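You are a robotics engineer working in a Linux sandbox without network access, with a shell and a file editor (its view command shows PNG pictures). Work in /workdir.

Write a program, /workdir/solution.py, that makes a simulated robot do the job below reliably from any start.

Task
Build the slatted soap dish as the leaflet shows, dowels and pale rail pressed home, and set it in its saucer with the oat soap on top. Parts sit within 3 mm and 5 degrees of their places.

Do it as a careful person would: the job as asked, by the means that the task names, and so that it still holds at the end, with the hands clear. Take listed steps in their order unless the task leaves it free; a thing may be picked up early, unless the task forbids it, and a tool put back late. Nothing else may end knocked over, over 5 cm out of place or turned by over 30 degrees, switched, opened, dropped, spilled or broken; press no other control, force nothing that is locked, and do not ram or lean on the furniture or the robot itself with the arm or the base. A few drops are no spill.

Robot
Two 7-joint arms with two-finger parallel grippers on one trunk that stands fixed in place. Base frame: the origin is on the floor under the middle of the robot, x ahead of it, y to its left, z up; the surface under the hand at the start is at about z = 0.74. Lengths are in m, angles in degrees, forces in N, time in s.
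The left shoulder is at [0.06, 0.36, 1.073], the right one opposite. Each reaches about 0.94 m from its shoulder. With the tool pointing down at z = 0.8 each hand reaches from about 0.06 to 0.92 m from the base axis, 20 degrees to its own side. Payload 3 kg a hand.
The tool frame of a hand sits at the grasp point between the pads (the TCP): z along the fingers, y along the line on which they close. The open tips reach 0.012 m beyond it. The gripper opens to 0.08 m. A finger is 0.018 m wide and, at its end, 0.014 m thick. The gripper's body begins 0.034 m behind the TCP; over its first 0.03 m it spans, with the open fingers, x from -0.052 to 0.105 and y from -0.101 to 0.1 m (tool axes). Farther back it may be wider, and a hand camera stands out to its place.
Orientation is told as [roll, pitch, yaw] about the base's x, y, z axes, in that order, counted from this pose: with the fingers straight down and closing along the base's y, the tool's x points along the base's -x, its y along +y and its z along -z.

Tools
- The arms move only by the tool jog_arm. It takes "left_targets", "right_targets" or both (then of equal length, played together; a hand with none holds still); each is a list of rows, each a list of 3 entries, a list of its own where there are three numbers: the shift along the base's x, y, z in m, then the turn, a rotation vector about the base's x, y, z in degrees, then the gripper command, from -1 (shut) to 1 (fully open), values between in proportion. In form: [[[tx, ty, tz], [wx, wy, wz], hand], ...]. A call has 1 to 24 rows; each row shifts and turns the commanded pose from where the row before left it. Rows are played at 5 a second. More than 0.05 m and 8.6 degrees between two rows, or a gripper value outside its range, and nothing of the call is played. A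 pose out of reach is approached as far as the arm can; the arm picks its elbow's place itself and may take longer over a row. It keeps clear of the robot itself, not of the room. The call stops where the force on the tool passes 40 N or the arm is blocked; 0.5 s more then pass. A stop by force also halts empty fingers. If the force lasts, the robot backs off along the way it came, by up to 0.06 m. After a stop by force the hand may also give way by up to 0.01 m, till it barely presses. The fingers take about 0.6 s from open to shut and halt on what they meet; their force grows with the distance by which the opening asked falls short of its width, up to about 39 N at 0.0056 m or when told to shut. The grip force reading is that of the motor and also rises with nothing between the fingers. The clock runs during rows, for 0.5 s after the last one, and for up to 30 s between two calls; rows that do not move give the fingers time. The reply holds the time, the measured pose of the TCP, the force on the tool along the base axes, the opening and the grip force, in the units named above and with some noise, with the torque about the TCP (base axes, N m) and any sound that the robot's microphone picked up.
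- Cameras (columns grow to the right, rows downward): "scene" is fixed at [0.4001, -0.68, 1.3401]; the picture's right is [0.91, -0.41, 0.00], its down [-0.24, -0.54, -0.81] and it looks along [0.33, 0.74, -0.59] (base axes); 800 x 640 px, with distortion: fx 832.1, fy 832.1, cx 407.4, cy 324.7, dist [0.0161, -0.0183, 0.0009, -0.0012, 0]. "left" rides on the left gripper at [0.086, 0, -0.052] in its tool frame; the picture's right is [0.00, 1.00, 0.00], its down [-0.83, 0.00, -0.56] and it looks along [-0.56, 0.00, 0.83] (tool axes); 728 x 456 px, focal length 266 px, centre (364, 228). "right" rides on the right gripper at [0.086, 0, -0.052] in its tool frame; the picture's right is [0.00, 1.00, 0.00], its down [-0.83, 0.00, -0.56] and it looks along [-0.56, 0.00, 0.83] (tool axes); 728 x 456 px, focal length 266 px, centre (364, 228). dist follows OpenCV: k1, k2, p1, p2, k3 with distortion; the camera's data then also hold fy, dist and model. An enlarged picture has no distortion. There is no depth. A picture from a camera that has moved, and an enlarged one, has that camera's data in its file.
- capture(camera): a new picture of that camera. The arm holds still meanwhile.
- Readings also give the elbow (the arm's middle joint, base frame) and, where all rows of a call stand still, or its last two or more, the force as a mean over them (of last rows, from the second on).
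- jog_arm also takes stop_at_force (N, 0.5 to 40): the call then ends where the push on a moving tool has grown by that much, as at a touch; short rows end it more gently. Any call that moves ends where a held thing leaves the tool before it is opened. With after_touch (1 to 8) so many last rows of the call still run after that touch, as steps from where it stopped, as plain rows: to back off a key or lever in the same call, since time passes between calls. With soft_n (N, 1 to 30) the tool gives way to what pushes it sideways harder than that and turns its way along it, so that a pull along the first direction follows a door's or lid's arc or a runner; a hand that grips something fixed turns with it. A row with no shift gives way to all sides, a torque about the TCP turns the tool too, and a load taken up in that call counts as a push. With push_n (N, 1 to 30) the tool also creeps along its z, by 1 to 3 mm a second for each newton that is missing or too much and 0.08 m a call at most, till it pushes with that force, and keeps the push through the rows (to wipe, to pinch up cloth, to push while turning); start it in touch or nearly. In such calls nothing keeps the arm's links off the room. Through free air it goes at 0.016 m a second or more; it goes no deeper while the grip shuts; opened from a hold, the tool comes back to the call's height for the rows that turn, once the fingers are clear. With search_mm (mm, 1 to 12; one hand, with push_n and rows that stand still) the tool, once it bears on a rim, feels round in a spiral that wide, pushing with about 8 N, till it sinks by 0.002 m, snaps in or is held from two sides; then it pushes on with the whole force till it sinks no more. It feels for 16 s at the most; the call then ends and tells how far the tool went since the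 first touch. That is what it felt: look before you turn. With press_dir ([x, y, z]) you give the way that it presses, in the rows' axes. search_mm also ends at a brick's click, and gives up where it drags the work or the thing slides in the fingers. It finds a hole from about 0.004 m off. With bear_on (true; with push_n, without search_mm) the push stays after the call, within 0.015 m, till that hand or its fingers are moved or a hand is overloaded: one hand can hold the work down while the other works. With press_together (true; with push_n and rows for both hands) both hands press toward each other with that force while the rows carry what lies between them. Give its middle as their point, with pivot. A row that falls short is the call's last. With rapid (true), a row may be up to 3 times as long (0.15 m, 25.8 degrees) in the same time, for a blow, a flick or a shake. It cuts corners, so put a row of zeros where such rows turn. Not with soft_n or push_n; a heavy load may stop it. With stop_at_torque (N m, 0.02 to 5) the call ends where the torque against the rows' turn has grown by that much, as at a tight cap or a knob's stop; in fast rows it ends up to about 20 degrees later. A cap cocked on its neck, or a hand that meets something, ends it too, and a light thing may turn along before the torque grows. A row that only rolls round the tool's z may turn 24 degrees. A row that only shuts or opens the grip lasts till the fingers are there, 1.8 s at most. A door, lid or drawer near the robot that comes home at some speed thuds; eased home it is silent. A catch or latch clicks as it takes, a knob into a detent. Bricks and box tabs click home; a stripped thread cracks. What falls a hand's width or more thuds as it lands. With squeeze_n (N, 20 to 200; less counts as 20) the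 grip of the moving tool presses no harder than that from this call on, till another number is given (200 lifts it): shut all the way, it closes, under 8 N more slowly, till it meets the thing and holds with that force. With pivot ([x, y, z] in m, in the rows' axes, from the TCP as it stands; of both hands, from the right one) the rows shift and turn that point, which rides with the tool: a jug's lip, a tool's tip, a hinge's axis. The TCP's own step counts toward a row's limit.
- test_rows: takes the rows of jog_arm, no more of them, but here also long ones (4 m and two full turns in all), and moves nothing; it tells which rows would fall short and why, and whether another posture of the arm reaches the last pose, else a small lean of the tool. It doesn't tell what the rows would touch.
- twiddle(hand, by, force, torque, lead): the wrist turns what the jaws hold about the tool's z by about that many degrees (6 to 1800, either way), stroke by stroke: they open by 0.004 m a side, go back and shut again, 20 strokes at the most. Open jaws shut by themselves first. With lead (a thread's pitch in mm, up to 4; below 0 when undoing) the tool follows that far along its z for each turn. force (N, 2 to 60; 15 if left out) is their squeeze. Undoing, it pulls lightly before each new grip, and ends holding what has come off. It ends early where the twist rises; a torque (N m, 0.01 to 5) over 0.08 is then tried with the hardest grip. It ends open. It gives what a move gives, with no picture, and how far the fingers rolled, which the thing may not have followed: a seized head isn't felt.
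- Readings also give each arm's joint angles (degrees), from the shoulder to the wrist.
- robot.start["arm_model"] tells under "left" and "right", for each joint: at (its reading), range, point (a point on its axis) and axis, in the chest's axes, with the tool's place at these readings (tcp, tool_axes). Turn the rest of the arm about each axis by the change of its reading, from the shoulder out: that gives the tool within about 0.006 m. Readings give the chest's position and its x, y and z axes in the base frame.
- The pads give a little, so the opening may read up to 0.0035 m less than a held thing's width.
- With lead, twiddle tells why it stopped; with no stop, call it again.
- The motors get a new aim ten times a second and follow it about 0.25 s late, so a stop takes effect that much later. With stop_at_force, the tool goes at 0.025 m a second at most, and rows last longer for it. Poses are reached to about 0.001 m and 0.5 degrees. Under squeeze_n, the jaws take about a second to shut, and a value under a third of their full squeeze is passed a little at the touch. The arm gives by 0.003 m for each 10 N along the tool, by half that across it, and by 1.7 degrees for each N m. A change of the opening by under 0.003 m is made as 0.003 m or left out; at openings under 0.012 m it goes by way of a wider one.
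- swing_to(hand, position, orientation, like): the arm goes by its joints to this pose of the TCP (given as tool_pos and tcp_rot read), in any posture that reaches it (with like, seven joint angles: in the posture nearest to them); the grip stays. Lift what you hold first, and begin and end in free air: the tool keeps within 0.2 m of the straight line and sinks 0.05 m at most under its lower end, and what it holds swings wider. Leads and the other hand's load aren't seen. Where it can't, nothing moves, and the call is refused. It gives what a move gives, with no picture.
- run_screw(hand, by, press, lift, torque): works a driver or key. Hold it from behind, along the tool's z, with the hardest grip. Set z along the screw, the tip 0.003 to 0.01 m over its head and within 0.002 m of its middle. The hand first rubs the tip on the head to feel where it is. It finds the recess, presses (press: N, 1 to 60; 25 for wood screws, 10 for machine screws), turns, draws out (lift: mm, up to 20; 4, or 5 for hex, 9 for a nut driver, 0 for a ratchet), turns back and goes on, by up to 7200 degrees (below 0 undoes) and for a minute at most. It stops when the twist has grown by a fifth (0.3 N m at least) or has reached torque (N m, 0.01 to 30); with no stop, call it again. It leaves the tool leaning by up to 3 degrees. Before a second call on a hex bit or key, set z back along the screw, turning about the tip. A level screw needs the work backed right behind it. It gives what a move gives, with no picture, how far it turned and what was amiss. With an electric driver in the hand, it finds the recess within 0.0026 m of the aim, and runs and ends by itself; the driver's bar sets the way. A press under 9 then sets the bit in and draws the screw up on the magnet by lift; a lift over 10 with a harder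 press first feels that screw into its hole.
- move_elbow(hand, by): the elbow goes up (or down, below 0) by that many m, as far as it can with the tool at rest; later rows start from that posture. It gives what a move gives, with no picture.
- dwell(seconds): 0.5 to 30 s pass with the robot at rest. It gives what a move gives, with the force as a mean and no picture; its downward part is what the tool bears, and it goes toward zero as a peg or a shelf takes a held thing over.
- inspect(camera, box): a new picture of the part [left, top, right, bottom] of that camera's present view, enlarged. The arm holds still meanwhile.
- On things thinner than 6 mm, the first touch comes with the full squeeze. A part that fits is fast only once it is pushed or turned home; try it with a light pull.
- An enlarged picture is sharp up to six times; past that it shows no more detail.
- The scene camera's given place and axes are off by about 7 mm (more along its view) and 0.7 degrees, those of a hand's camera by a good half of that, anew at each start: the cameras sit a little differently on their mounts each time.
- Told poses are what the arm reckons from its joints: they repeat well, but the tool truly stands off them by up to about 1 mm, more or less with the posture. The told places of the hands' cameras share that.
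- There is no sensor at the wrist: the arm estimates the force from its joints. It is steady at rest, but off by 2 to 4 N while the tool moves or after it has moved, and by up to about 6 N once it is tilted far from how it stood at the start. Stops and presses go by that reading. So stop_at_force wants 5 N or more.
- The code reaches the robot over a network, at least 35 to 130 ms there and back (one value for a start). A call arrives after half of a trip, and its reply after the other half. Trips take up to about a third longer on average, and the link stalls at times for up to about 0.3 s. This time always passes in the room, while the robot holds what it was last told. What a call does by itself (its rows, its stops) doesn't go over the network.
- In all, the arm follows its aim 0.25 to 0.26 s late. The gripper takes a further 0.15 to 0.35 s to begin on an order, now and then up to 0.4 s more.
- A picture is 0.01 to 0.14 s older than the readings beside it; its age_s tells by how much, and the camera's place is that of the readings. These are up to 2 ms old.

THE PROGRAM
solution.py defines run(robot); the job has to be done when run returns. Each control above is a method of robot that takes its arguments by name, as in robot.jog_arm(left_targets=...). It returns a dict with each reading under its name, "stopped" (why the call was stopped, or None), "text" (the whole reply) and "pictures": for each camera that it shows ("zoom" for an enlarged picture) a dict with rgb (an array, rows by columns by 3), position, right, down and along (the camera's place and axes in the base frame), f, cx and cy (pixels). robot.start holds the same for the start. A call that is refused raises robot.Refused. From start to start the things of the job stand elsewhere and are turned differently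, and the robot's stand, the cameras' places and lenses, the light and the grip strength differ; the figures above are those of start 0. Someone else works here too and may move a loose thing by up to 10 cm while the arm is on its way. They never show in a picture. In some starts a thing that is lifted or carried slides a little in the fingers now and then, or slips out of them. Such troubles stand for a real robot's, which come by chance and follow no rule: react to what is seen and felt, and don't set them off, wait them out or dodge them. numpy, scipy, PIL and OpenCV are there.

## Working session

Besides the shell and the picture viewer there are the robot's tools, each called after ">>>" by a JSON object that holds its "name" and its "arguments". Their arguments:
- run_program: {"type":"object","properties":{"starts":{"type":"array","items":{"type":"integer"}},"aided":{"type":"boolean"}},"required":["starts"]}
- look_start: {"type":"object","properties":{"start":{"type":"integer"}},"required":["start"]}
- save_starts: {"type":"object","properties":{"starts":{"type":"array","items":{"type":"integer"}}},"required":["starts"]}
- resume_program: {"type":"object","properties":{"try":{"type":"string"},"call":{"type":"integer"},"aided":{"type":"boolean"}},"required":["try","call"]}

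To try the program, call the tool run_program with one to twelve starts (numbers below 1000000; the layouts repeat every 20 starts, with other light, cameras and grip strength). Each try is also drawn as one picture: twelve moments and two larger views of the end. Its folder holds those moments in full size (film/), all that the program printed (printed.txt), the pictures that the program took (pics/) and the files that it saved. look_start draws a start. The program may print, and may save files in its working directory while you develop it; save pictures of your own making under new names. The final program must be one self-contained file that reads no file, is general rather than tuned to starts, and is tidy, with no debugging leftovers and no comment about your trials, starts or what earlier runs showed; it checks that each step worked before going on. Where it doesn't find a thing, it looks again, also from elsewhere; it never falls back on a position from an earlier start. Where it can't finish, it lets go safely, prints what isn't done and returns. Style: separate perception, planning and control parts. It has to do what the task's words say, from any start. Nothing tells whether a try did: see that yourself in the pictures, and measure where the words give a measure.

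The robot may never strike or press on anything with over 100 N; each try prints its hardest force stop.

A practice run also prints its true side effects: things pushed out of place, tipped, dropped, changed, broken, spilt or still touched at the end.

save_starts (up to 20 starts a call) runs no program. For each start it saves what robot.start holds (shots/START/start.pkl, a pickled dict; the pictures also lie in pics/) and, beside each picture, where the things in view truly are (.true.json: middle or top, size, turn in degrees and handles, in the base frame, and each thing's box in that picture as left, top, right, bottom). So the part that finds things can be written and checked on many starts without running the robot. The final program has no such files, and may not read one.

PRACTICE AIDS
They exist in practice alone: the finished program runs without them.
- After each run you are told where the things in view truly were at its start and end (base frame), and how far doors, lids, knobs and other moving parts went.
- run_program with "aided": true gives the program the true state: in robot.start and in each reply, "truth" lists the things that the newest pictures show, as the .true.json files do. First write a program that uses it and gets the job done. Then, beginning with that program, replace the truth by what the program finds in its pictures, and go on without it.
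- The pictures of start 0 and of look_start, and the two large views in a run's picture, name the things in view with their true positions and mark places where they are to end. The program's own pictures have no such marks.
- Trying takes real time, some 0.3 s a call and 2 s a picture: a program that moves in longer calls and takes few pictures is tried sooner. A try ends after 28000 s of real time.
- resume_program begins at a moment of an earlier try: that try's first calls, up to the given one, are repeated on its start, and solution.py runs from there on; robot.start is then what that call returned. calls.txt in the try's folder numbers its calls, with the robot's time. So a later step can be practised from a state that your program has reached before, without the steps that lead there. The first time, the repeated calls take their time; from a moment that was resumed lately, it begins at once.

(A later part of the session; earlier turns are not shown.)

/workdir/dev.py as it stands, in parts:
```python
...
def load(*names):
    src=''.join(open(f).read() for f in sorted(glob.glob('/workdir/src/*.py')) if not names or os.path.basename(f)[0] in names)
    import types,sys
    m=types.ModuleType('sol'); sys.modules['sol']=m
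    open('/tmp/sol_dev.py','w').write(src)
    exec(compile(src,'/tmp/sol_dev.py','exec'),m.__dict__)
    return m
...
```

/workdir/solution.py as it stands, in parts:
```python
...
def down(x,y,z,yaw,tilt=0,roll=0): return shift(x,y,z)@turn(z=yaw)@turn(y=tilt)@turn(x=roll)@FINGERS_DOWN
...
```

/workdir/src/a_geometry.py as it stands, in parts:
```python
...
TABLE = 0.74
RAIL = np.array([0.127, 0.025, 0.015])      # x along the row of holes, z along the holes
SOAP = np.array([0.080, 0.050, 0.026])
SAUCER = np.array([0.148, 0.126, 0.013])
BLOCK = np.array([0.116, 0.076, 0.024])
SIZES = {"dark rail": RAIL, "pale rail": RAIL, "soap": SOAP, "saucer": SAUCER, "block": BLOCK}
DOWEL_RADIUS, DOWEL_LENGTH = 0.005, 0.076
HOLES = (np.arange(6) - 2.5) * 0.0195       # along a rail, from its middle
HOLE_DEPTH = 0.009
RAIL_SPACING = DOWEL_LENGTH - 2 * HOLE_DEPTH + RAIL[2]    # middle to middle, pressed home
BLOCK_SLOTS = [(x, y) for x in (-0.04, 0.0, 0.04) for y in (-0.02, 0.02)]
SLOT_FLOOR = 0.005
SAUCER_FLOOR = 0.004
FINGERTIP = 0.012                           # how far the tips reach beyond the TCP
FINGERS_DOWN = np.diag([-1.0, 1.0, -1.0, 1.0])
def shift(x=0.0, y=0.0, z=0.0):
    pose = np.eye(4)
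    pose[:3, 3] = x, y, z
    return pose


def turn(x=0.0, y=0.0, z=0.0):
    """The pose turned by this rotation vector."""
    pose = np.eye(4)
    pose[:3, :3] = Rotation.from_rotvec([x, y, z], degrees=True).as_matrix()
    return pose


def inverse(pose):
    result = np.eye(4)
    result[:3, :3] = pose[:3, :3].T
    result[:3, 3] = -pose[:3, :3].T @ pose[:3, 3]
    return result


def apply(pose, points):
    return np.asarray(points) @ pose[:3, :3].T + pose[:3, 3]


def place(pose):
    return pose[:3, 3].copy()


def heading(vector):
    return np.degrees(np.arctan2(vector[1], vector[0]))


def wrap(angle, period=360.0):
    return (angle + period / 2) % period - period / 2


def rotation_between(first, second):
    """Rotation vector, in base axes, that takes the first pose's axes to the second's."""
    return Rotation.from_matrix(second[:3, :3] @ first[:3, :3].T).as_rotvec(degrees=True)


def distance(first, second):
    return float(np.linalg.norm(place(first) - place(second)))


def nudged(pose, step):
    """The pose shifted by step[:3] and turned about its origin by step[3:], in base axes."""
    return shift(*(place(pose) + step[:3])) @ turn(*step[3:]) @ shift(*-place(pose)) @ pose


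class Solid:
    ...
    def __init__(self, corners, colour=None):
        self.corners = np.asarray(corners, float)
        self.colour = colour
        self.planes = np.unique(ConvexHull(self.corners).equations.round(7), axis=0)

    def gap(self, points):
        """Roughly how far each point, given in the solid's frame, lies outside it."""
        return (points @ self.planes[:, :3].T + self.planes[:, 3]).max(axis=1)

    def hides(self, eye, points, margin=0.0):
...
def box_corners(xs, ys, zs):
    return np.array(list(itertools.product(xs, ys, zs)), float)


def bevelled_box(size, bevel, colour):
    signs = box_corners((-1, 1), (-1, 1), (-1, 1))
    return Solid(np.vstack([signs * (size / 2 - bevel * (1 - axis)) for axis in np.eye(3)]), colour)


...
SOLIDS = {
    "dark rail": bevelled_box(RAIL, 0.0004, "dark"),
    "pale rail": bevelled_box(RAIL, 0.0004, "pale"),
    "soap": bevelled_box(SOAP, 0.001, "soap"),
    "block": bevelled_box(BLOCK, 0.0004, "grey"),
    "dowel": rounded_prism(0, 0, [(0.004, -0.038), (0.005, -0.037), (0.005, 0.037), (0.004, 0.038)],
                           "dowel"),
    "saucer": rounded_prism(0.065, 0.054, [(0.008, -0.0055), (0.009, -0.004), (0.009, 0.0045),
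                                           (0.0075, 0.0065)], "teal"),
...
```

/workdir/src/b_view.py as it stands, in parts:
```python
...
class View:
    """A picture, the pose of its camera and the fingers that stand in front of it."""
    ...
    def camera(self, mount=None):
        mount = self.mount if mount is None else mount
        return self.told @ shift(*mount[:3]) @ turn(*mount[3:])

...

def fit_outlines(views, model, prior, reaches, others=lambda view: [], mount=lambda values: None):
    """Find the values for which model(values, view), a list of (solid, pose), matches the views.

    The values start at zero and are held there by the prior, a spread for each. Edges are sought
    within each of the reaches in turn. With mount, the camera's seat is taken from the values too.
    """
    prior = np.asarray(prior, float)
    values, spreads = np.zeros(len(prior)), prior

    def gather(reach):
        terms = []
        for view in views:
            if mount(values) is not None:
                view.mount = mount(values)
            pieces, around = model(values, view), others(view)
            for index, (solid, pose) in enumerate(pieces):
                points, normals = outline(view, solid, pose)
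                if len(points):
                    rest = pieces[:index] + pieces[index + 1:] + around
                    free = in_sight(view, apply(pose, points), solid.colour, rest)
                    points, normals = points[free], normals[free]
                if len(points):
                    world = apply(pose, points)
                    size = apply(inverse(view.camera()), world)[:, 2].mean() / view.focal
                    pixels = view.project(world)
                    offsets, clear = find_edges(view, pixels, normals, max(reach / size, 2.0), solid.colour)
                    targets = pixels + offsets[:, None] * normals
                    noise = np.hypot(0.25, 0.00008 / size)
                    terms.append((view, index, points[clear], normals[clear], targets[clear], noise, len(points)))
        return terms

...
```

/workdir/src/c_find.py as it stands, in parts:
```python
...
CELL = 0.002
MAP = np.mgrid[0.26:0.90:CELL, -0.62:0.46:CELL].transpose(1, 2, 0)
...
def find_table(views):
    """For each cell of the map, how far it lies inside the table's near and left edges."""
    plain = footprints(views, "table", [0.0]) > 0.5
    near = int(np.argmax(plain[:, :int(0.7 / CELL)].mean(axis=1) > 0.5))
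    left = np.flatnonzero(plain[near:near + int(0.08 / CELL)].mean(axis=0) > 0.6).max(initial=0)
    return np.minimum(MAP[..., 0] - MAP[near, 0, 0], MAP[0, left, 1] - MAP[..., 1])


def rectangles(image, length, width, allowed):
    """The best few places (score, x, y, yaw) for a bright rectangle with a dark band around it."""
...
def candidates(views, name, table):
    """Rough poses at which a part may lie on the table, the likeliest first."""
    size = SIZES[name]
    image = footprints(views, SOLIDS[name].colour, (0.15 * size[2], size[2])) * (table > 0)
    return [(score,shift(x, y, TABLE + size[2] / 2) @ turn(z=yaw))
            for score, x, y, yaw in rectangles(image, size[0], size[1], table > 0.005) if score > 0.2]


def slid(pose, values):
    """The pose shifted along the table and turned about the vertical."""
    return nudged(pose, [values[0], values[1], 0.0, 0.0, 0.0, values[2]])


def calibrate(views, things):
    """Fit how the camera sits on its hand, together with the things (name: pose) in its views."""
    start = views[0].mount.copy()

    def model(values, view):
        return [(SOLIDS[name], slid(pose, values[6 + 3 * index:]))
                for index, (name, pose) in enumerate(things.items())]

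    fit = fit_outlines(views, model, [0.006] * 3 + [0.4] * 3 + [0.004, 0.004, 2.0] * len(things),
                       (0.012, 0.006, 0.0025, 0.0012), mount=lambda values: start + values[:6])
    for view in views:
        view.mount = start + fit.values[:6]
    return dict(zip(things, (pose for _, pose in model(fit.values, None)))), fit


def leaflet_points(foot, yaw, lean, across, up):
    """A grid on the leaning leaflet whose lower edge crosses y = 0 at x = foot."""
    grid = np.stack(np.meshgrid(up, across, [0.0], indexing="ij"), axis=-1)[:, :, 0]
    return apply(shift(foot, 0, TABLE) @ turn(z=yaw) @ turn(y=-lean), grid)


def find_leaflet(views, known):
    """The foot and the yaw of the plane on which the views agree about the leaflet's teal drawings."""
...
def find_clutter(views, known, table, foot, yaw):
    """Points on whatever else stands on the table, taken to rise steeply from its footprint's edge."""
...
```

```bash
cd /workdir; python3 - <<'EOF'
p='/workdir/src/a_geometry.py'; s=open(p).read()
s=s.replace('SAUCER_FLOOR = 0.004','SAUCER_FLOOR = 0.0045')
s=s.replace('bevelled_box(SOAP, 0.001, "soap")','bevelled_box(SOAP, 0.002, "soap")')
s=s.replace('[(0.008, -0.0055), (0.009, -0.004), (0.009, 0.0045),','[(0.007, -0.005), (0.009, -0.002), (0.009, 0.0045),')
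s=s.replace('''def inverse(pose):''','''def down(x, y, z, yaw):
    """A tool pose with the fingers straight down; at yaw 0 its camera looks away from the robot."""
    return shift(x, y, z) @ turn(z=yaw) @ FINGERS_DOWN


def inverse(pose):''')
s=s.replace('''.equations.round(7), axis=0)
''','''.equations.round(7), axis=0)
        spans = [np.linspace(low, high, int((high - low) / 0.005) + 2)
                 for low, high in zip(self.corners.min(axis=0), self.corners.max(axis=0))]
        grid = box_corners(*spans)
        self.skin = grid[np.abs(self.gap(grid)) < 0.002]
''')
s+='''

class Thing:
    """A part and whatever has been fitted to it, as solids with their poses in the part's frame."""

    def __init__(self, name, pose):
        self.name, self.pose = name, pose
        self.fitted = {}

    def pieces(self, pose=None):
        pose = self.pose if pose is None else pose
        return [(SOLIDS[self.name], pose)] + [(solid, pose @ seat) for solid, seat in self.fitted.values()]

    def skin(self, pose=None):
        return np.vstack([apply(own, solid.skin) for solid, own in self.pieces(pose)])


def dowel_seat(hole):
    """Where a dowel that is home in this hole stands in the dark rail's frame."""
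    return shift(HOLES[hole], 0, RAIL_SPACING / 2)


def slot_seat(slot):
    """Where a dowel in this slot stands in the block's frame."""
    return shift(*BLOCK_SLOTS[slot], SLOT_FLOOR + (DOWEL_LENGTH - BLOCK[2]) / 2)


HALF_TURNS = [np.eye(4), turn(z=180)]
PALE_SEAT = shift(z=RAIL_SPACING)
DISH_SEAT = shift(0, -RAIL_SPACING / 2, SAUCER_FLOOR + (RAIL[1] - SAUCER[2]) / 2) @ turn(x=-90)
SOAP_SEAT = shift(0, -DOWEL_RADIUS - SOAP[2] / 2, RAIL_SPACING / 2) @ turn(x=90)
'''
open(p,'w').write(s)

p='/workdir/src/c_find.py'; s=open(p).read()
s=s.replace('''    return [(score,shift(x, y, TABLE + size[2] / 2) @ turn(z=yaw))
            for score, x, y, yaw in rectangles(image, size[0], size[1], table > 0.005) if score > 0.2]''','''    allowed = (table > 0.005) & (MAP[..., 1] > MAP[0, 0, 1] + 0.1)
    return [shift(x, y, TABLE + size[2] / 2) @ turn(z=yaw)
            for score, x, y, yaw in rectangles(image, size[0], size[1], allowed) if score > 0.2]''')
old=s[s.index('def calibrate'):s.index('def leaflet_points')]
s=s.replace(old,'''def locate(views, thing, guess, others, slack=0.003):
    """Fit a thing that rests near the guessed pose. Gives its pose and the fit."""
    fit = fit_outlines(views, lambda values, view: thing.pieces(slid(guess, values)), [slack, slack, 700 * slack],
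                       (1.5 * slack, 0.002, 0.001), others)
    return slid(guess, fit.values), fit


def search(views, thing, table, others):
    """Look for a thing all over the table. Gives its pose, or None."""
    guesses = [thing.pose] + [pose @ half for pose in candidates(views, thing.name, table)
                              for half in HALF_TURNS[:2 if thing.fitted else 1]]
    pose, fit = max((locate(views, thing, guess, others, 0.005) for guess in guesses),
                    key=lambda result: result[1].quality * min(1.0, result[1].seen.sum()))
    return pose if fit.quality > 0.45 else None


def locate_in_hand(view, thing, held, others):
    """Fit a held thing, which may have slid or tipped between the fingers. Gives its pose in the tool."""
    def attempt(guess, slack):
        fit = fit_outlines([view], lambda values, _: thing.pieces(view.tool @ nudged(guess, values)),
                           [slack, 0.001, slack, 0.3, 700 * slack, 0.3], (1.5 * slack, 0.0015, 0.0007), others)
        return nudged(guess, fit.values), fit

    results = [attempt(held, 0.002)]
    if results[0][1].quality < 0.8:
        results += [attempt(shift(z=sag) @ turn(y=tip) @ held, 0.005) for sag in (0, 0.006) for tip in (0, -12, 12)]
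    return max(results, key=lambda result: result[1].quality)


def calibrate(views, things, shift_spread, turn_spread):
    """Fit how the camera sits on its hand, together with the poses of the things in its views."""
    start = views[0].mount.copy()

    def poses(values):
        return [slid(thing.pose, values[6 + 3 * index:]) for index, thing in enumerate(things)]

    fit = fit_outlines(views, lambda values, _: [(SOLIDS[t.name], pose) for t, pose in zip(things, poses(values))],
                       [shift_spread] * 3 + [turn_spread] * 3 + [0.004, 0.004, 2.0] * len(things),
                       (max(2 * shift_spread, 0.005), 0.004, 0.002, 0.001), mount=lambda values: start + values[:6])
    for view in views:
        view.mount = start + fit.values[:6]
    return poses(fit.values), fit


def dowels_in_block(views, block):
    """The dowels that stand in the block's slots."""
    standing = [Thing("dowel", block.pose @ slot_seat(slot)) for slot in range(len(BLOCK_SLOTS))]
    found = []
    for dowel in standing:
        others = block.pieces() + [other.pieces()[0] for other in standing if other is not dowel]
        pose, fit = locate(views, dowel, dowel.pose, others, 0.0015)
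        if fit.quality > 0.35:
            found.append(Thing("dowel", pose))
    return found


def seating(views, frame, others):
    """How far each piece fitted to the frame stands proud of its seat, and how well that was seen."""
    seats = list(frame.fitted.values())

    def model(values, _):
        return [(solid, frame.pose @ seat @ shift(z=value)) for (solid, seat), value in zip(seats, values)]

    fit = fit_outlines(views, model, [0.004] * len(seats), (0.008, 0.003, 0.001), frame.pieces()[:1] + others)
    return dict(zip(frame.fitted, zip(fit.values, fit.support)))


''')
open(p,'w').write(s)
p='/workdir/src/b_view.py'; s=open(p).read()
s=s.replace('others=lambda view: [], mount=','others=(), mount=').replace('''            pieces, around = model(values, view), others(view)
''','''            pieces = model(values, view)
''').replace('pieces[index + 1:] + around','pieces[index + 1:] + list(others)')
open(p,'w').write(s)
EOF
cat > src/d_plan.py <<'EOF'


# ======================================================================================
# Planning: reach, clearance, grasps, free spots and routes
# ======================================================================================

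SHOULDER = np.array([0.06, 0.36])
WRIST_RANGE = (-190.0, 100.0)
REACH = 0.785
LEAST_ROOM = 0.003

# The hand as boxes (lower and upper corner, tool frame), drawn out backwards along its approach.
BODY = [((-0.022, -0.102, -0.4), (0.022, 0.102, -0.034)),
        ((-0.032, -0.104, -0.4), (0.032, 0.104, -0.050)),
        ((-0.053, -0.025, -0.4), (0.0, 0.025, -0.042)),
        ((0.0, -0.016, -0.4), (0.118, 0.016, -0.046)),
        ((-0.055, -0.055, -0.4), (0.055, 0.055, -0.100))]
FINGER_STEPS = [(0.015, FINGERTIP), (0.022, -0.006), (0.028, -0.021)]    # thickness, up to this z


@dataclass
class Grasp:
    """The tool's pose in a thing's frame, the width it grips and the opening it comes with."""
    tool: np.ndarray
    width: float
    opening: float


def grasps_across(width, height, places=(0.0,), spare=0.014):
    return [Grasp(down(x, 0, height, yaw), width, width + spare) for x in places for yaw in (0, 180)]


DOWEL_GRASP = Grasp(down(0, 0, 0.024, 0), 2 * DOWEL_RADIUS, 0.024)
RAIL_GRASPS = grasps_across(RAIL[1], 0.008)
RAIL_END_GRASPS = grasps_across(RAIL[1], 0.008, (0.0, -0.025, 0.025, -0.045, 0.045))
SOAP_GRASPS = grasps_across(SOAP[1], 0.0115, spare=0.012)
UPRIGHT_GRASPS = grasps_across(RAIL[1], RAIL_SPACING + 0.0075)
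LEDGE_GRASPS = [Grasp(turn(x=90) @ grasp.tool, grasp.width, grasp.opening)
                for grasp in grasps_across(RAIL[2], DOWEL_RADIUS + 0.0015 + FINGERTIP)]


class Scene:
    """What is known to be on the table."""

    def __init__(self, table, things, fixtures):
        self.table, self.things, self.fixtures = table, things, fixtures

    def named(self, name):
        return [thing for thing in self.things if thing.name == name]

    def pieces(self, *without):
        return [piece for thing in self.things if thing not in without for piece in thing.pieces()]

    def obstacles(self, *without):
        return np.vstack([self.fixtures] + [thing.skin() for thing in self.things if thing not in without])

    def inset(self, points):
        """How far the outermost of the points lies inside the table's edges."""
        cells = np.clip(np.round((points[:, :2] - MAP[0, 0]) / CELL).astype(int), 0, np.array(MAP.shape[:2]) - 1)
        return self.table[cells[:, 0], cells[:, 1]].min()


def yaw_of(tool):
    return heading(tool[:3, 1]) - 90


def from_shoulder(sign, position):
    return position[:2] - SHOULDER * [1, sign]


def wrist_angle(sign, tool):
    """Roughly the last joint's angle for this pose of the left (sign 1) or right (-1) hand."""
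    return wrap(sign * (yaw_of(tool) - heading(from_shoulder(sign, place(tool)))) + 45) - 45


def strain(sign, tool):
    """From 0 for an easy pose to 1 at the limits of the arm's reach or wrist."""
    middle, half = np.mean(WRIST_RANGE), np.ptp(WRIST_RANGE) / 2
    stretch = (np.linalg.norm(from_shoulder(sign, place(tool))) - 0.5) / (REACH - 0.5)
    return max(abs(stretch), abs(wrist_angle(sign, tool) - middle) / half)


def hand_boxes(opening, load=None):
    """The hand's boxes; a load is given by its points in the tool frame."""
    boxes = BODY + [((-0.01, -opening / 2 - thickness, -0.4), (0.01, opening / 2 + thickness, z))
                    for thickness, z in FINGER_STEPS]
    return np.array(boxes if load is None else boxes + [(load.min(axis=0), load.max(axis=0))])


def clearance(tool, boxes, obstacles):
    """The least distance between the hand's boxes and the obstacle points, 0.05 at the most."""
    local = apply(inverse(tool), obstacles)
    near = ((local > boxes[:, 0].min(axis=0) - 0.05) & (local < boxes[:, 1].max(axis=0) + 0.05)).all(axis=1)
    gaps = np.maximum(boxes[:, :1] - local[near], local[near] - boxes[:, 1:]).clip(0)
    return float(np.sqrt((gaps ** 2).sum(axis=-1).min(initial=0.05 ** 2)))


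def merit(sign, tools, opening, obstacles):
    """How well these tool poses suit a hand: higher is better, and None if one is not possible."""
    effort = max(strain(sign, tool) for tool in tools)
    if effort > 1:
        return None
    room = min(clearance(tool, hand_boxes(opening), obstacles) for tool in tools)
    return None if room < LEAST_ROOM else min(room, 0.015) / 0.015 - effort ** 4


def best(options):
    """Of (merit, choice) pairs, the choice with the highest merit; None if none is possible."""
    possible = [option for option in options if option[0] is not None]
    return max(possible, key=lambda option: option[0])[1] if possible else None


def plan_carry(pose, grasps, goals, obstacles, signs=(1, -1)):
    """The (sign, grasp) with which a hand best takes a thing from its pose to one of the goals."""
    def rate(sign, grasp, goal):
        value = merit(sign, [pose @ grasp.tool, goal @ grasp.tool], grasp.opening, obstacles)
        twist = abs(wrist_angle(sign, pose @ grasp.tool) - wrist_angle(sign, goal @ grasp.tool))
        return None if value is None else value - twist / 600 - 10 * abs(grasp.tool[0, 3])

    return best((rate(sign, grasp, goal), (sign, grasp)) for sign in signs for grasp in grasps for goal in goals)


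def free_spots(scene, thing, near):
    """Poses on the open table for a thing, those nearest to a place and least turned first."""
    others = cKDTree(scene.obstacles(thing)[:, :2])
    moves = [(x, y, yaw) for x in np.arange(0.36, 0.74, 0.02) for y in np.arange(-0.36, 0.32, 0.02)
             for yaw in (0, -30, 30, -60, 60, 90)]
    moves.sort(key=lambda move: np.hypot(move[0] - near[0], move[1] - near[1]) + abs(move[2]) / 2000)
    outline_points = thing.skin(np.eye(4))[::7]
    for x, y, yaw in moves:
        pose = slid(thing.pose, [x - thing.pose[0, 3], y - thing.pose[1, 3], yaw])
        points = apply(pose, outline_points)
        if scene.inset(points) > 0.02 and np.isinf(others.query(points[:, :2], distance_upper_bound=0.025)[0]).all():
            yield pose


def sweep(sign, start, goal, height):
    """Close-set poses from above the start to above the goal; the wrist turns the way it can."""
    wrists = [wrist_angle(sign, tool) for tool in (start, goal)]
    leans = [turn(z=-yaw_of(tool)) @ shift(*-place(tool)) @ tool for tool in (start, goal)]
    swing = rotation_between(*leans)
    count = 3 * int(max(distance(start, goal) / 0.045, abs(np.diff(wrists)[0]) / 6, np.linalg.norm(swing) / 6) + 1)
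    poses = []
    for share in np.linspace(0, 1, count + 1):
        position = (1 - share) * place(start) + share * place(goal)
        yaw = heading(from_shoulder(sign, position)) + sign * np.interp(share, [0, 1], wrists)
        poses.append(shift(*position[:2], height) @ turn(z=yaw) @ turn(*share * swing) @ leans[0])
    return poses


def plan_route(sign, start, goal, boxes, obstacles, lowest):
    """Waypoints of the level stretch between start and goal, as low as leaves good room."""
    for height in np.arange(max(start[2, 3], goal[2, 3], lowest), 1.2, 0.015):
        poses = sweep(sign, start, goal, height)
        if height > 1.05 or all(clearance(pose, boxes, obstacles) > 0.015 for pose in poses):
            return poses[::3]


def parking(sign):
    return down(0.38, 0.5 * sign, 1.08, 0)


def survey_poses(sign):
    """Four poses from which a hand sees the whole work area."""
    middle = -0.07
    return [down(x, middle + sign * y, z, -sign * yaw) for x, y, z, yaw in
            ((0.42, 0.05, 1.06, 0), (0.40, 0.30, 1.06, 0), (0.55, 0.29, 1.04, 90), (0.60, 0.17, 1.04, 170))]


def poses_around(sign, position, height, wrists):
    """Tool poses above a place, at several angles of the wrist, within the hand's reach."""
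    offset = from_shoulder(sign, position)
    spot = position[:2] - offset * max(0.0, 1 - (REACH - 0.03) / np.linalg.norm(offset))
    return [down(*spot, height, heading(offset) + sign * wrist) for wrist in wrists]


def meeting_pose(giver):
    """The dish's pose for the handover: its pale rail leans to the giver, its face to the taker."""
    return shift(0.48, -0.025 * giver, 0.872) @ turn(x=-45 * giver) @ turn(z=90 - 90 * giver)
EOF
cat > src/e_control.py <<'EOF'


# ======================================================================================
# Control: the two hands
# ======================================================================================

class Trouble(Exception):
    """A step did not work out; the job looks again and decides how to go on."""


class Hand:
    """One arm with its gripper and camera. It keeps track of its commanded pose and its load."""

    def __init__(self, robot, side):
        self.robot, self.side = robot, side
        self.sign = 1 if side == "left" else -1
        self.reading = robot.start
        self.aim = self.pose
        self.grip = 2 * self.opening / 0.08 - 1
        self.mount, self.white = np.zeros(6), None
        self.load, self.held, self.grasp = None, None, None

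    @property
    def pose(self):
        pose = shift(*self.reading[self.side + "_tool_pos"])
        pose[:3, :3] = Rotation.from_euler("xyz", self.reading[self.side + "_tcp_rot"], degrees=True).as_matrix()
        return pose @ FINGERS_DOWN

    @property
    def opening(self):
        return min(0.08, float(self.reading[self.side + "_opening"]))

    @property
    def lift(self):
        """The upward force on the tool."""
        return float(self.reading[self.side + "_ft_force"][2])

    def boxes(self):
        return hand_boxes(self.opening, self.load.skin(self.held) if self.load else None)

    def play(self, rows, **options):
        self.reading = self.robot.jog_arm(**{self.side + "_targets": rows}, **options)
        if self.load:
            self.load.pose = self.pose @ self.held
        return self.reading

    def still(self, count):
        return [[[0.0, 0.0, 0.0], [0.0, 0.0, 0.0], self.grip]] * count

    def rows(self, waypoints, speed):
        """Rows from the commanded pose through the waypoints, easing in and out."""
        rows = []
        for index, (start, end) in enumerate(zip([self.aim] + waypoints, waypoints)):
            step, swing = place(end) - place(start), rotation_between(start, end)
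            need = max(np.linalg.norm(step) / (speed / 5), np.linalg.norm(swing) / min(8.0, 60 * speed))
            first, last = [0.5] * (index == 0), [0.5] * (index == len(waypoints) - 1)
            shares = first + [1.0] * int(np.ceil(max(need - sum(first + last), 1e-9 * (not first + last)))) + last
            rows += [[(step * share / sum(shares)).tolist(), (swing * share / sum(shares)).tolist(), self.grip]
                     for share in shares]
        return rows

    def move(self, *waypoints, speed=0.22, settle=1, touching=False, **options):
        """Go through the waypoints. In free air, the pose reached becomes the commanded one."""
        rows = self.rows(list(waypoints), speed) + self.still(settle)
        for first in range(0, len(rows), 24):
            reply = self.play(rows[first:first + 24], **options)
            if reply["stopped"] or "out of reach" in reply["text"]:
                self.rest()
                raise Trouble(f"the {self.side} hand stopped short: {reply['stopped'] or 'out of reach'}")
        self.aim = waypoints[-1] if touching or not settle else self.pose
        if self.load and not self.holds():
            raise Trouble(f"the {self.load.name} slipped out of the {self.side} hand")

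    def rest(self):
        self.play(self.still(3))
        self.aim = self.pose

    def open(self, opening):
        self.load = None
        grip = float(np.clip(2 * opening / 0.08 - 1, -1, 1))
        if grip != self.grip:
            self.grip = grip
            self.play(self.still(1))

    def holds(self):
        return -0.004 < self.opening - self.grasp.width < 0.003

    def take(self, thing, grasp, squeeze=200):
        """Shut the fingers on a thing that lies between them."""
        self.grip, self.grasp = -1.0, grasp
        self.play(self.still(1), squeeze_n=squeeze)
        if not self.holds():
            self.rest()
        if not self.holds():
            self.open(grasp.opening)
            raise Trouble(f"the {self.side} hand missed the {thing.name}")
        self.load, self.held = thing, inverse(self.pose) @ thing.pose

    def press(self, goal, force, stride=0.002):
        """Go straight down to the goal and on, until something snaps home or resists with this force.

        The arm yields sideways under load, so each stride also steers the tool back over the goal.
        Gives whether a snap was heard and how far above the goal the tool ended.
        """
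        outward = from_shoulder(self.sign, place(goal))
        outward = np.append(outward / np.linalg.norm(outward), 0.0)
        unloaded, push, snapped = self.lift, 0.0, False
        for _ in range(40):
            error = place(goal) - place(self.pose)
            if push >= force - 1 or error[2] > 0.007 or (push > 9 and error[2] < -0.004):
                break
            depth = float(np.clip((force - push) * 0.0004, 0.0007, stride))
            step = [0.8 * error[0], 0.8 * error[1], -depth] - 0.1 * depth * outward * (push > 2)
            self.move(nudged(self.aim, [*step, *0.7 * rotation_between(self.pose, goal)]),
                      speed=0.02, settle=0, touching=True)
            push = self.lift - unloaded
            if "snap" in self.reading["text"] and not snapped:
                snapped, force = True, min(force, push + 4)
        short = self.pose[2, 3] - goal[2, 3]
        self.move(shift(z=short - 0.0005) @ goal, speed=0.04, touching=True)
        return snapped, short

    def look(self, box=None):
        if box is None:
            picture = self.robot.capture(camera=self.side)["pictures"][self.side]
        else:
            picture = self.robot.inspect(camera=self.side, box=box)["pictures"]["zoom"]
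        view = View(picture, self.pose, self.opening, self.mount, self.white)
        if self.white is None:
            self.white = view.white
        return view
EOF
cat > src/f_job.py <<'EOF'


# ======================================================================================
# The job
# ======================================================================================

CLOSE_UP = [150, 110, 578, 378]
SAFE_HEIGHT = 0.85
PRESS_FORCE = 36.0
ATTEMPTS = 5


class Job:
    """The steps of the job. Each one can be tried again after a trouble and a fresh look."""

    def __init__(self, robot):
        self.hands = {hand.sign: hand for hand in (Hand(robot, "left"), Hand(robot, "right"))}
        self.scene = None
        self.frame = self.pale = self.soap = self.saucer = self.block = None

    # ---- moving about and looking

    def travel(self, hand, goal, alone=True):
        """Up, across and down to the goal, with the other hand out of the way."""
        other = self.hands[-hand.sign]
        if alone and distance(other.pose, parking(other.sign)) > 0.02:
            self.travel(other, parking(other.sign), alone=False)
        obstacles = self.scene.obstacles(hand.load) if self.scene else np.zeros((0, 3))
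        level = plan_route(hand.sign, hand.aim, goal, hand.boxes(), obstacles, SAFE_HEIGHT if self.scene else 1.04)
        if distance(hand.aim, level[0]) > 0.002:
            hand.move(level[0], speed=0.12 if hand.load else 0.2, settle=0)
        if distance(level[-1], goal) > 0.02:
            hand.move(*level[1:], settle=0)
            level = []
        hand.move(*level[1:], goal, settle=2)

    def look_from(self, hand, poses):
        views = []
        for pose in poses:
            self.travel(hand, pose)
            views.append(hand.look())
        return views

    def sight(self, thing, view):
        """Measure a resting thing in a view; a trouble if it is not where it was."""
        others = self.scene.pieces(thing)
        pose, fit = locate([view], thing, thing.pose, others)
        if fit.quality < 0.5 or fit.seen.sum() < 0.2:
            raise Trouble(f"the {thing.name} is not where it was")
        thing.pose = pose

    def sight_load(self, hand, view):
        """Measure how the hand's load lies between the fingers."""
        held, fit = locate_in_hand(view, hand.load, hand.held, self.scene.pieces(hand.load))
        if fit.quality < 0.4:
            raise Trouble(f"the {hand.load.name} can't be made out in the {hand.side} hand")
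        hand.held, hand.load.pose = held, view.tool @ held

    def survey(self):
        """Find the parts and what is in the way, and learn how the cameras sit on the hands."""
        self.scene = None
        views = {sign: self.look_from(hand, survey_poses(sign)) for sign, hand in self.hands.items()}
        every = views[1] + views[-1]
        table = find_table(every)
        things = []
        for name in SIZES:
            poses = candidates(every, name, table)
            if not poses:
                raise Trouble(f"the {name} is not to be seen")
            things.append(Thing(name, poses[0]))
        for sign, hand in self.hands.items():
            poses, _ = calibrate(views[sign], things, 0.006, 0.4)
            hand.mount = views[sign][0].mount
        for thing in things:
            thing.pose = search(every, thing, table, [])
            if thing.pose is None:
                raise Trouble(f"the {thing.name} is not to be seen")
        self.frame, self.pale, self.soap, self.saucer, self.block = things
        things += dowels_in_block(every, self.block)
        known = [piece for thing in things for piece in thing.pieces()]
        foot, yaw, lean = find_leaflet(every, known)
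        leaflet = leaflet_points(foot - 0.004, yaw, lean, np.arange(-0.5, 0.4, 0.008), np.arange(0, 0.34, 0.008))
        clutter = find_clutter(every, known, table, foot, yaw)
        self.scene = Scene(table, things, np.vstack([leaflet.reshape(-1, 3), clutter]))

    def tune_cameras(self):
        """Refine each camera's seat by turning it above the nearer rail."""
        for sign in (-1, 1):
            hand = self.hands[sign]
            rail = min((self.frame, self.pale), key=lambda thing: np.linalg.norm(from_shoulder(sign, place(thing.pose))))
            poses = poses_around(sign, place(rail.pose), 0.885, (-130, -40, 50))
            views = self.look_from(hand, poses)
            _, fit = calibrate(views, [rail], 0.0015, 0.1)
            if fit.quality < 0.7:
                raise Trouble(f"the {rail.name} is not where it was")
            hand.mount = views[0].mount

    def look_again(self):
        """Find every thing afresh that no hand holds."""
        hand = min(self.hands.values(), key=lambda hand: hand.load is not None)
        views = self.look_from(hand, survey_poses(hand.sign))
        loads = [hand.load for hand in self.hands.values()]
        self.scene.things = [thing for thing in self.scene.things if thing.name != "dowel" or thing in loads]
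        for thing in self.scene.things:
            if thing not in loads:
                pose = search(views, thing, self.scene.table, [])
                if pose is None:
                    raise Trouble(f"the {thing.name} is not to be seen")
                thing.pose = pose
        self.scene.things += dowels_in_block(views, self.block)

    # ---- handling

    def holder(self, name):
        return next((hand for hand in self.hands.values() if hand.load and hand.load.name == name), None)

    def pick(self, thing, sign, grasp):
        """Look at a thing from just above, then grip it."""
        hand = self.hands[sign]
        hand.open(grasp.opening)
        self.travel(hand, thing.pose @ grasp.tool @ shift(z=-0.05))
        self.sight(thing, hand.look())
        tool = thing.pose @ grasp.tool
        hand.move(tool @ shift(z=-0.03), speed=0.1, settle=0)
        hand.move(tool, speed=0.05, stop_at_force=8)
        hand.take(thing, grasp, squeeze=25 if thing is self.soap else 200)
        return hand

    def bring(self, hand, target, seats, height, aside, box=None):
        """Bring the load to this height above one of its seats on the target. Gives the seat's tool pose."""
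        def tool_at(seat):
            return target.pose @ seat @ inverse(hand.held)

        obstacles = self.scene.obstacles(hand.load)
        seat = best((merit(hand.sign, [tool_at(seat)], hand.grasp.opening, obstacles), seat) for seat in seats)
        if seat is None:
            raise Trouble(f"the {hand.side} hand can't bring the {hand.load.name} to the {target.name}")
        stops = [shift(z=height + 0.012) @ tool_at(seat) @ shift(y=side * aside) for side in (1, -1)]
        self.travel(hand, max(stops, key=lambda stop: clearance(stop, hand.boxes(), obstacles)))
        for margin in (0.004, 0.001):
            view = hand.look(box)
            self.sight_load(hand, view)
            self.sight(target, view)
            hand.move(shift(z=height + margin) @ tool_at(seat), speed=0.04, settle=2)
        return tool_at(seat)

    def let_go(self, hand):
        hand.open(hand.grasp.opening)
        hand.move(hand.aim @ shift(z=-0.045), speed=0.08)

    def set_down(self, hand, tool):
        """Lower the load until it bears on what is under it, and let go."""
        hand.move(shift(z=0.003) @ tool, speed=0.04, stop_at_force=8)
        _, short = hand.press(tool, 5.0, stride=0.001)
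        if short > 0.003:
            raise Trouble(f"the {hand.load.name} came to rest on something")
        self.let_go(hand)

    def move_aside(self, thing, grasps, near, suits):
        """Carry a thing to the free spot nearest to a place that suits what is to come."""
        obstacles = self.scene.obstacles(thing)
        for spot in free_spots(self.scene, thing, near):
            plan = plan_carry(thing.pose, grasps, [spot], obstacles)
            if plan and suits(spot):
                hand = self.pick(thing, *plan)
                self.travel(hand, shift(z=0.02) @ spot @ inverse(hand.held))
                self.sight_load(hand, hand.look())
                self.set_down(hand, spot @ inverse(hand.held))
                return
        raise Trouble(f"there is no way to move the {thing.name}")

    # ---- building

    def dowel_plan(self, dowel, frame_pose, hole):
        """The hand for a dowel and the dowel's pose, turned to suit the grasp; None if there is none."""
        obstacles = self.scene.obstacles(dowel, self.frame)
        options = []
        for sign, half, yaw in itertools.product(self.hands, HALF_TURNS, range(0, 360, 15)):
            goal = frame_pose @ dowel_seat(hole) @ half @ DOWEL_GRASP.tool
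            pose = shift(*place(dowel.pose)) @ turn(z=yaw)
            twist = abs(wrist_angle(sign, pose @ DOWEL_GRASP.tool) - wrist_angle(sign, goal))
            if twist < 50:
                value = merit(sign, [pose @ DOWEL_GRASP.tool, goal], DOWEL_GRASP.opening, obstacles)
                options.append((None if value is None else value - twist / 300, (sign, pose)))
        return best(options)

    def pale_plan(self, pale_pose, frame_pose):
        """How to fetch the pale rail once the dowels have moved from the block to the frame."""
        dowels = [apply(frame_pose @ dowel_seat(hole), SOLIDS["dowel"].skin) for hole in range(len(HOLES))]
        obstacles = self.scene.obstacles(self.pale, self.frame, *self.scene.named("dowel"))
        standing = np.vstack([obstacles, apply(frame_pose, SOLIDS["dark rail"].skin)] + dowels)
        return best((merit(sign, [pale_pose @ grasp.tool], grasp.opening, standing), (sign, grasp))
                    for sign in self.hands for grasp in RAIL_GRASPS
                    if plan_carry(pale_pose, [grasp], [frame_pose @ PALE_SEAT @ half for half in HALF_TURNS],
                                  obstacles, [sign]))

    def make_room(self):
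        """Move the rails, where need be, so that the dowels and the pale rail can be brought to the frame."""
        def takes_dowels(pose):
            return all(self.dowel_plan(dowel, pose, hole) for dowel in self.scene.named("dowel") for hole in (0, 5))

        if not takes_dowels(self.frame.pose):
            self.move_aside(self.frame, RAIL_END_GRASPS, (0.5, 0.0), takes_dowels)
        if not self.pale_plan(self.pale.pose, self.frame.pose):
            self.move_aside(self.pale, RAIL_END_GRASPS, place(self.pale.pose),
                            lambda pose: self.pale_plan(pose, self.frame.pose))

    def fit_dowel(self):
        """Take a dowel from the block and press it into the next empty hole."""
        hand = self.holder("dowel")
        if not self.frame.fitted:
            self.frame.pose = min((self.frame.pose @ half for half in HALF_TURNS),
                                  key=lambda pose: abs(wrist_angle(1, pose @ FINGERS_DOWN) + 25))
        hole = max(set(range(len(HOLES))) - set(self.frame.fitted))
        if hand is None:
            dowels = sorted(self.scene.named("dowel"), key=lambda dowel: distance(dowel.pose, self.frame.pose))
            plan = dowels and self.dowel_plan(dowels[0], self.frame.pose, hole)
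            if not plan:
                raise Trouble("no dowel is within reach")
            sign, dowels[0].pose = plan
            hand = self.pick(dowels[0], sign, DOWEL_GRASP)
        seats = [dowel_seat(hole) @ half for half in HALF_TURNS]
        if strain(hand.sign, self.frame.pose @ seats[0] @ DOWEL_GRASP.tool) < 0.95:
            seats = seats[:1]
        tool = self.bring(hand, self.frame, seats, HOLE_DEPTH, 0.02, CLOSE_UP)
        snapped, short = hand.press(tool, PRESS_FORCE)
        if short > 0.004 and not snapped:
            hand.move(shift(z=0.02) @ tool, speed=0.04)
            raise Trouble("the dowel did not go into its hole")
        self.scene.things.remove(hand.load)
        self.frame.fitted[hole] = (SOLIDS["dowel"], dowel_seat(hole))
        self.let_go(hand)

    def check_frame(self):
        """Look at the frame from the side, and press home with the fingertips what stands proud."""
        sign, tool = best((merit(sign, [tool], 0.08, self.scene.obstacles()), (sign, tool)) for sign in self.hands
                          for tool in (self.frame.pose @ down(0, 0, 0.15, yaw) for yaw in (-90, 90)))
        hand = self.hands[sign]
        hand.open(0.06)
        view, = self.look_from(hand, [tool])
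        self.sight(self.frame, view)
        for key, (proud, support) in seating([view], self.frame, self.scene.pieces(self.frame)).items():
            if proud > 0.001 or support < 0.3:
                print("PROUD", key, proud, support)

    def fit_pale_rail(self):
        hand = self.holder("pale rail")
        if hand is None:
            if not self.pale_plan(self.pale.pose, self.frame.pose):
                self.move_aside(self.pale, RAIL_END_GRASPS, place(self.pale.pose),
                                lambda pose: self.pale_plan(pose, self.frame.pose))
            hand = self.pick(self.pale, *self.pale_plan(self.pale.pose, self.frame.pose))
        tool = self.bring(hand, self.frame, [PALE_SEAT @ half for half in HALF_TURNS], HOLE_DEPTH, 0.04)
        snapped, short = hand.press(tool, PRESS_FORCE)
        if short > 0.004 and not snapped:
            hand.move(shift(z=0.02) @ tool, speed=0.04)
            raise Trouble("the pale rail did not go onto the dowels")
        self.scene.things.remove(self.pale)
        self.frame.fitted["pale rail"] = (SOLIDS["pale rail"], PALE_SEAT)
        self.let_go(hand)

    # ---- laying the dish in its saucer

    def handover_plan(self, pose):
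        """The giver, its grasp and the taker's grasp for a dish standing at this pose; or None."""
        obstacles = self.scene.obstacles(self.frame)
        options = []
        for giver, first, second, half in itertools.product(self.hands, UPRIGHT_GRASPS, LEDGE_GRASPS, HALF_TURNS):
            meeting = meeting_pose(giver) @ second.tool
            giving = merit(giver, [pose @ first.tool], first.opening, obstacles)
            taking = merit(-giver, [meeting, self.saucer.pose @ half @ DISH_SEAT @ second.tool], second.opening,
                           obstacles)
            if giving is not None and taking is not None:
                options.append((giving + 2 * taking - abs(wrap(yaw_of(meeting))) / 900, (giver, first, second)))
        return best(options)

    def turn_dish_flat(self):
        """One hand lifts the dish by the pale rail and tilts it; the other takes the dark rail's ledge."""
        if not self.handover_plan(self.frame.pose):
            self.move_aside(self.frame, UPRIGHT_GRASPS, (0.5, 0.0), self.handover_plan)
        sign, first, second = self.handover_plan(self.frame.pose)
        giver, taker = self.pick(self.frame, sign, first), self.hands[-sign]
        meeting = meeting_pose(sign)
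        if (meeting @ first.tool)[0, 0] > 0:
            giver.held = giver.held @ HALF_TURNS[1]
        self.travel(giver, meeting @ inverse(giver.held))
        self.sight_load(giver, giver.look())
        taker.open(second.opening + 0.004)
        self.travel(taker, self.frame.pose @ second.tool @ shift(z=-0.12), alone=False)
        taker.move(self.frame.pose @ second.tool @ shift(z=-0.035), speed=0.1, settle=2)
        view = taker.look()
        held, fit = locate_in_hand(view, self.frame, inverse(view.tool) @ self.frame.pose, [])
        if fit.quality < 0.4:
            raise Trouble("the dish can't be made out for the handover")
        self.frame.pose = view.tool @ held
        taker.move(self.frame.pose @ second.tool, speed=0.04, stop_at_force=8)
        taker.take(self.frame, second)
        giver.open(first.opening)
        giver.move(giver.aim @ shift(z=-0.03), speed=0.06, settle=0)
        giver.move(giver.aim @ shift(z=-0.07))

    def lay_dish(self):
        hand = self.holder("dark rail")
        if hand is None:
            self.turn_dish_flat()
            hand = self.holder("dark rail")
        seats = [half @ DISH_SEAT for half in HALF_TURNS]
        self.set_down(hand, self.bring(hand, self.saucer, seats, 0.02, 0.04))

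    def lay_soap(self):
        hand = self.holder("soap")
        seats = [SOAP_SEAT @ half for half in HALF_TURNS]
        if hand is None:
            def plan(pose):
                return plan_carry(pose, SOAP_GRASPS, [self.frame.pose @ seat for seat in seats],
                                  self.scene.obstacles(self.soap))

            if not plan(self.soap.pose):
                self.move_aside(self.soap, SOAP_GRASPS, place(self.soap.pose), plan)
            hand = self.pick(self.soap, *plan(self.soap.pose))
        self.set_down(hand, self.bring(hand, self.frame, seats, 0.015, 0.04))

    def finish(self):
        for hand in self.hands.values():
            self.travel(hand, parking(hand.sign), alone=False)

    def recover(self):
        for hand in self.hands.values():
            if hand.load and not hand.holds():
                raise Trouble("dropped")
        if self.scene:
            self.look_again()

    def steps(self):
        return ([("find the parts", self.survey), ("tune the cameras", self.tune_cameras),
                 ("make room", self.make_room)]
                + [(f"fit dowel {number + 1}", self.fit_dowel) for number in range(len(HOLES))]
                + [("check the dowels", self.check_frame), ("fit the pale rail", self.fit_pale_rail),
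                   ("check the pale rail", self.check_frame), ("lay the dish in the saucer", self.lay_dish),
                   ("lay the soap on the dish", self.lay_soap), ("withdraw", self.finish)])


def run(robot):
    job = Job(robot)
    for title, step in job.steps():
        for attempt in range(ATTEMPTS):
            try:
                if attempt:
                    job.recover()
                step()
                break
            except Trouble as trouble:
                print(f"{title}: {trouble}")
                if "dropped" in str(trouble):
                    job.finish()
                    return
        else:
            print("not done:", title)
            return
    print("done")
EOF
cat > exp/trace.py <<'EOF'


# ---- development tracing (not part of the final program)
import pickle, traceback, time as _time
np.set_printoptions(precision=4,suppress=True,linewidth=200)
_F=[]; _V=[]; _TR=[None]; _N=[0]; _T=[0]
def L(*a): _F.append(f"[{_N[0]} {_T[0]:.0f}s] "+' '.join(str(x) for x in a))
def _d(a,b): return (np.r_[(place(b)-place(a))*1000,rotation_between(a,b)]).round(1)
def _wrap(owner,name,after):
    f=owner[name] if isinstance(owner,dict) else getattr(owner,name)
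    def g(*a,**k):
        r=f(*a,**k); after(r,*a,**k); return r
    if isinstance(owner,dict): owner[name]=g
    else: setattr(owner,name,g)
def _play(r,h,rows,**k):
    _N[0]+=1; _T[0]=r['time']
    ex=[l for l in r['text'].split('\n') if not l.startswith(('left_','right_','chest','time',"left joints","right joints"))]
    if r['stopped'] or ex: L('  jog',h.side,place(h.pose),'op',h.opening,'F',r[h.side+'_ft_force'],r['stopped'] or '',ex)
    if _P: _P[0].append(f"{(h.pose[2,3]-_P[1][2,3])*1000:.1f}:{h.lift:.0f}({(h.pose[0,3]-_P[1][0,3])*1000:.1f},{(h.pose[1,3]-_P[1][1,3])*1000:.1f})"+'S'*('snap' in r['text']))
_P=[]
_wrap(Hand,'play',_play)
_press=Hand.press
def _pr(h,goal,*a,**k):
    _P[:]=[[],goal]
    try: return _press(h,goal,*a,**k)
    finally: L('  press',' '.join(_P[0])); _P.clear()
Hand.press=_pr
_VI=View.__init__
def _vi(v,pic,*a,**k):
    _VI(v,pic,*a,**k); _N[0]+=1; v.no=len(_V); _V.append(dict(pic=pic,args=a,n=_N[0],truth=_TR[0]))
View.__init__=_vi
_wrap(globals(),'locate',lambda r,views,thing,guess,*a,**k: len(views)==1 and L('  locate',thing.name,'v',views[0].no,place(r[0]),round(heading(r[0][:3,0]),1),'d',_d(guess,r[0])[[0,1,5]],'q',round(r[1].quality,2),'seen',r[1].seen.sum().round(2)))
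_wrap(globals(),'locate_in_hand',lambda r,view,thing,held,*a,**k: L('  in hand',thing.name,'v',view.no,(place(r[0])*1000).round(1),'d',_d(held,r[0]),'q',round(r[1].quality,2),'seen',r[1].seen.sum().round(2)))
_wrap(globals(),'calibrate',lambda r,views,*a,**k: L('  calibrate',(views[0].mount*[1e3,1e3,1e3,1,1,1]).round(2),r[1].support.round(2)))
_wrap(globals(),'search',lambda r,views,thing,*a,**k: L('  search',thing.name,None if r is None else (place(r),round(heading(r[:3,0])))))
_wrap(globals(),'seating',lambda r,*a,**k: L('  seating',{k:(round(float(a)*1000,1),round(float(b),2)) for k,(a,b) in r.items()}))
_wrap(Hand,'take',lambda r,h,t,*a,**k: L('  take',h.side,t.name,place(h.pose),'yaw',round(yaw_of(h.pose)),'op',h.opening,h.reading[h.side+'_grip_force']))
_print=print
def print(*a): L('PRINT',*a); _print(*[str(x)[:90] for x in a])
_run=run
class _R:
    def __init__(s,r): s._r=r; s.start=r.start; s.Refused=r.Refused
    def __getattr__(s,n):
        def f(**k):
            r=getattr(s._r,n)(**k)
            if r.get('truth'): _TR[0]=r['truth']
            return r
        return f
def run(robot):
    t=_time.process_time()
    try: _run(_R(robot))
    except Exception: L(traceback.format_exc()); _print(traceback.format_exc()[-400:])
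    finally:
        L('cpu',_time.process_time()-t); open('trace.txt','w').write('\n'.join(_F)+'\n'); pickle.dump(_V,open('views.pkl','wb'))
EOF
cat > mk.sh <<'EOF'
#!/bin/sh
cd /workdir
if [ "$1" = final ]; then cat src/*.py > solution.py; else cat src/*.py exp/trace.py $1 > solution.py; fi
python3 -c "import ast;ast.parse(open('solution.py').read())" && (python3 -m pyflakes solution.py 2>/dev/null | head; wc -l solution.py)
EOF
chmod +x mk.sh; ./mk.sh; python3 -c "
from dev import *; S=load(); print({k:len(v.skin) for k,v in S.SOLIDS.items()})"
```

```text
1312 solution.py
{'dark rail': 570, 'pale rail': 570, 'soap': 704, 'block': 1170, 'dowel': 144, 'saucer': 1874}
```

>>> {"name": "run_program", "arguments": {"starts": [0], "aided": true}}

```text
start 0: the program ran to its end; ended at 210 s after 103 calls; force stops 0; side effects: dish dowel is still touched; picture: runs/012_start0/film.png
truly, at the start (base frame, m): drip saucer middle [0.709, -0.082, 0.746], turned -97.0 degrees; dark rail middle [0.507, -0.008, 0.747], turned 131.0 degrees; oat soap middle [0.706, -0.255, 0.753], turned 127.0 degrees; slat dowel middle [0.605, 0.112, 0.783], turned 103.0 degrees; slat dowel middle [0.613, 0.073, 0.783], turned 103.0 degrees; slat dowel middle [0.644, 0.121, 0.783], turned 103.0 degrees; slat dowel middle [0.652, 0.082, 0.783], turned 103.0 degrees; slat dowel middle [0.683, 0.13, 0.783], turned 103.0 degrees; slat dowel middle [0.692, 0.091, 0.783], turned 103.0 degrees; pale rail middle [0.571, -0.235, 0.747], turned 12.0 degrees; dowel block middle [0.648, 0.102, 0.752], turned -77.0 degrees; rose lip balm middle [0.555, -0.482, 0.776], turned -125.0 degrees; honey lip balm middle [0.605, -0.482, 0.776], turned -25.0 degrees; mint lip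 balm middle [0.555, -0.528, 0.776], turned -75.0 degrees; honey lip balm middle [0.655, -0.482, 0.776], turned -100.0 degrees; mint lip balm middle [0.605, -0.528, 0.776], turned -150.0 degrees
truly, at the end (base frame, m): drip saucer middle [0.709, -0.082, 0.746], turned -97.0 degrees; dark rail middle [0.334, 0.504, 1.011], turned 175.0 degrees; oat soap middle [0.706, -0.255, 0.753], turned 127.0 degrees; slat dowel middle [0.605, 0.113, 0.783], turned 102.0 degrees; slat dowel middle [0.382, 0.499, 1.057], turned 127.0 degrees; slat dowel middle [0.644, 0.122, 0.783], turned 102.0 degrees; slat dowel middle [0.653, 0.083, 0.783], turned 102.0 degrees; slat dowel middle [0.684, 0.13, 0.783], turned 102.0 degrees; slat dowel middle [0.692, 0.091, 0.783], turned 102.0 degrees; pale rail middle [0.571, -0.235, 0.747], turned 12.0 degrees; honey lip balm middle [0.605, -0.482, 0.776], turned -25.0 degrees; rose lip balm middle [0.555, -0.482, 0.776], turned -125.0 degrees; honey lip balm middle [0.655, -0.482, 0.776], turned -100.0 degrees; leaflet middle [0.9, -0.118, 0.873], turned -88.0 degrees; mint lip balm middle [0.605, -0.528, 0.776], turned -150.0 degrees; pouring block middle [0.605, -0.505, 0.75], turned -90.0 degrees
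fit dowel 1: the dowel did not go into its hole
fit dowel 1: the dark rail is not to be seen
fit dowel 1: the dark rail is not to be seen
fit dowel 1: the dark rail is not to be seen
fit dowel 1: the dark rail is not to be seen
not done: fit dowel 1
```

```bash
cd /workdir; head -40 runs/012_start0/trace.txt | cut -c1-330
```

```text
[24 46s]   calibrate [-3.65  1.69 -2.23  0.12  0.23 -0.28] [0.99 1.   0.99 0.93 0.81]
[24 46s]   calibrate [-2.96 -0.37  0.09 -0.03 -0.36  0.12] [0.93 0.9  0.94 0.79 0.76]
[24 46s]   search dark rail (array([ 0.5076, -0.0064,  0.7475]), -49)
[24 46s]   search pale rail (array([ 0.5726, -0.2337,  0.7475]), 12)
[24 46s]   search soap (array([ 0.7077, -0.2539,  0.753 ]), -53)
[24 46s]   search saucer (array([ 0.7107, -0.0806,  0.7465]), 83)
[24 46s]   search block (array([0.6491, 0.1031, 0.752 ]), 13)
[31 70s]   calibrate [-3.33  0.32  0.82 -0.   -0.36  0.13] [0.97]
[41 95s]   calibrate [-3.21  1.71 -2.28  0.1   0.24 -0.27] [1.]
[45 101s]   locate dowel v 14 [0.6132 0.0743 0.783 ] -30.0 d [-0.8 -0.4 -0. ] q 0.99 seen 0.67
[48 106s]   take left dowel [0.6138 0.0751 0.8072] yaw -30 op 0.0101 38.7
[52 110s]   in hand dowel v 15 [ 0.2  0.3 24.1] d [ 0.   1.1 -0.1 -0.2  0.1  0. ] q 1.0 seen 0.47
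[52 110s]   locate dark rail v 15 [ 0.5066 -0.0067  0.7475] -48.3 d [-1.  -0.2  0.2] q 0.94 seen 0.48
[54 112s]   in hand dowel v 16 [-0.1  0.3 24. ] d [-0.3  0.1 -0.1  0.   0.   0. ] q 1.0 seen 0.46
[54 112s]   locate dark rail v 16 [ 0.5068 -0.0068  0.7475] -48.3 d [ 0.2 -0.1 -0. ] q 1.0 seen 0.48
[60 119s]   press 8.4:2(0.2,-0.2) 7.4:5(0.3,-0.7) 6.4:7(0.1,-0.2) 5.8:10(0.0,-0.4) 5.7:5(0.0,-0.5)
[61 120s] PRINT fit dowel 1: the dowel did not go into its hole
[72 143s]   search dark rail None
[72 143s] PRINT fit dowel 1: the dark rail is not to be seen
[82 165s]   search dark rail None
[82 165s] PRINT fit dowel 1: the dark rail is not to be seen
[93 188s]   search dark rail None
[93 188s] PRINT fit dowel 1: the dark rail is not to be seen
[103 210s]   search dark rail None
[103 210s] PRINT fit dowel 1: the dark rail is not to be seen
[103 210s] PRINT not done: fit dowel 1
[103 210s] cpu 15.039318778
```

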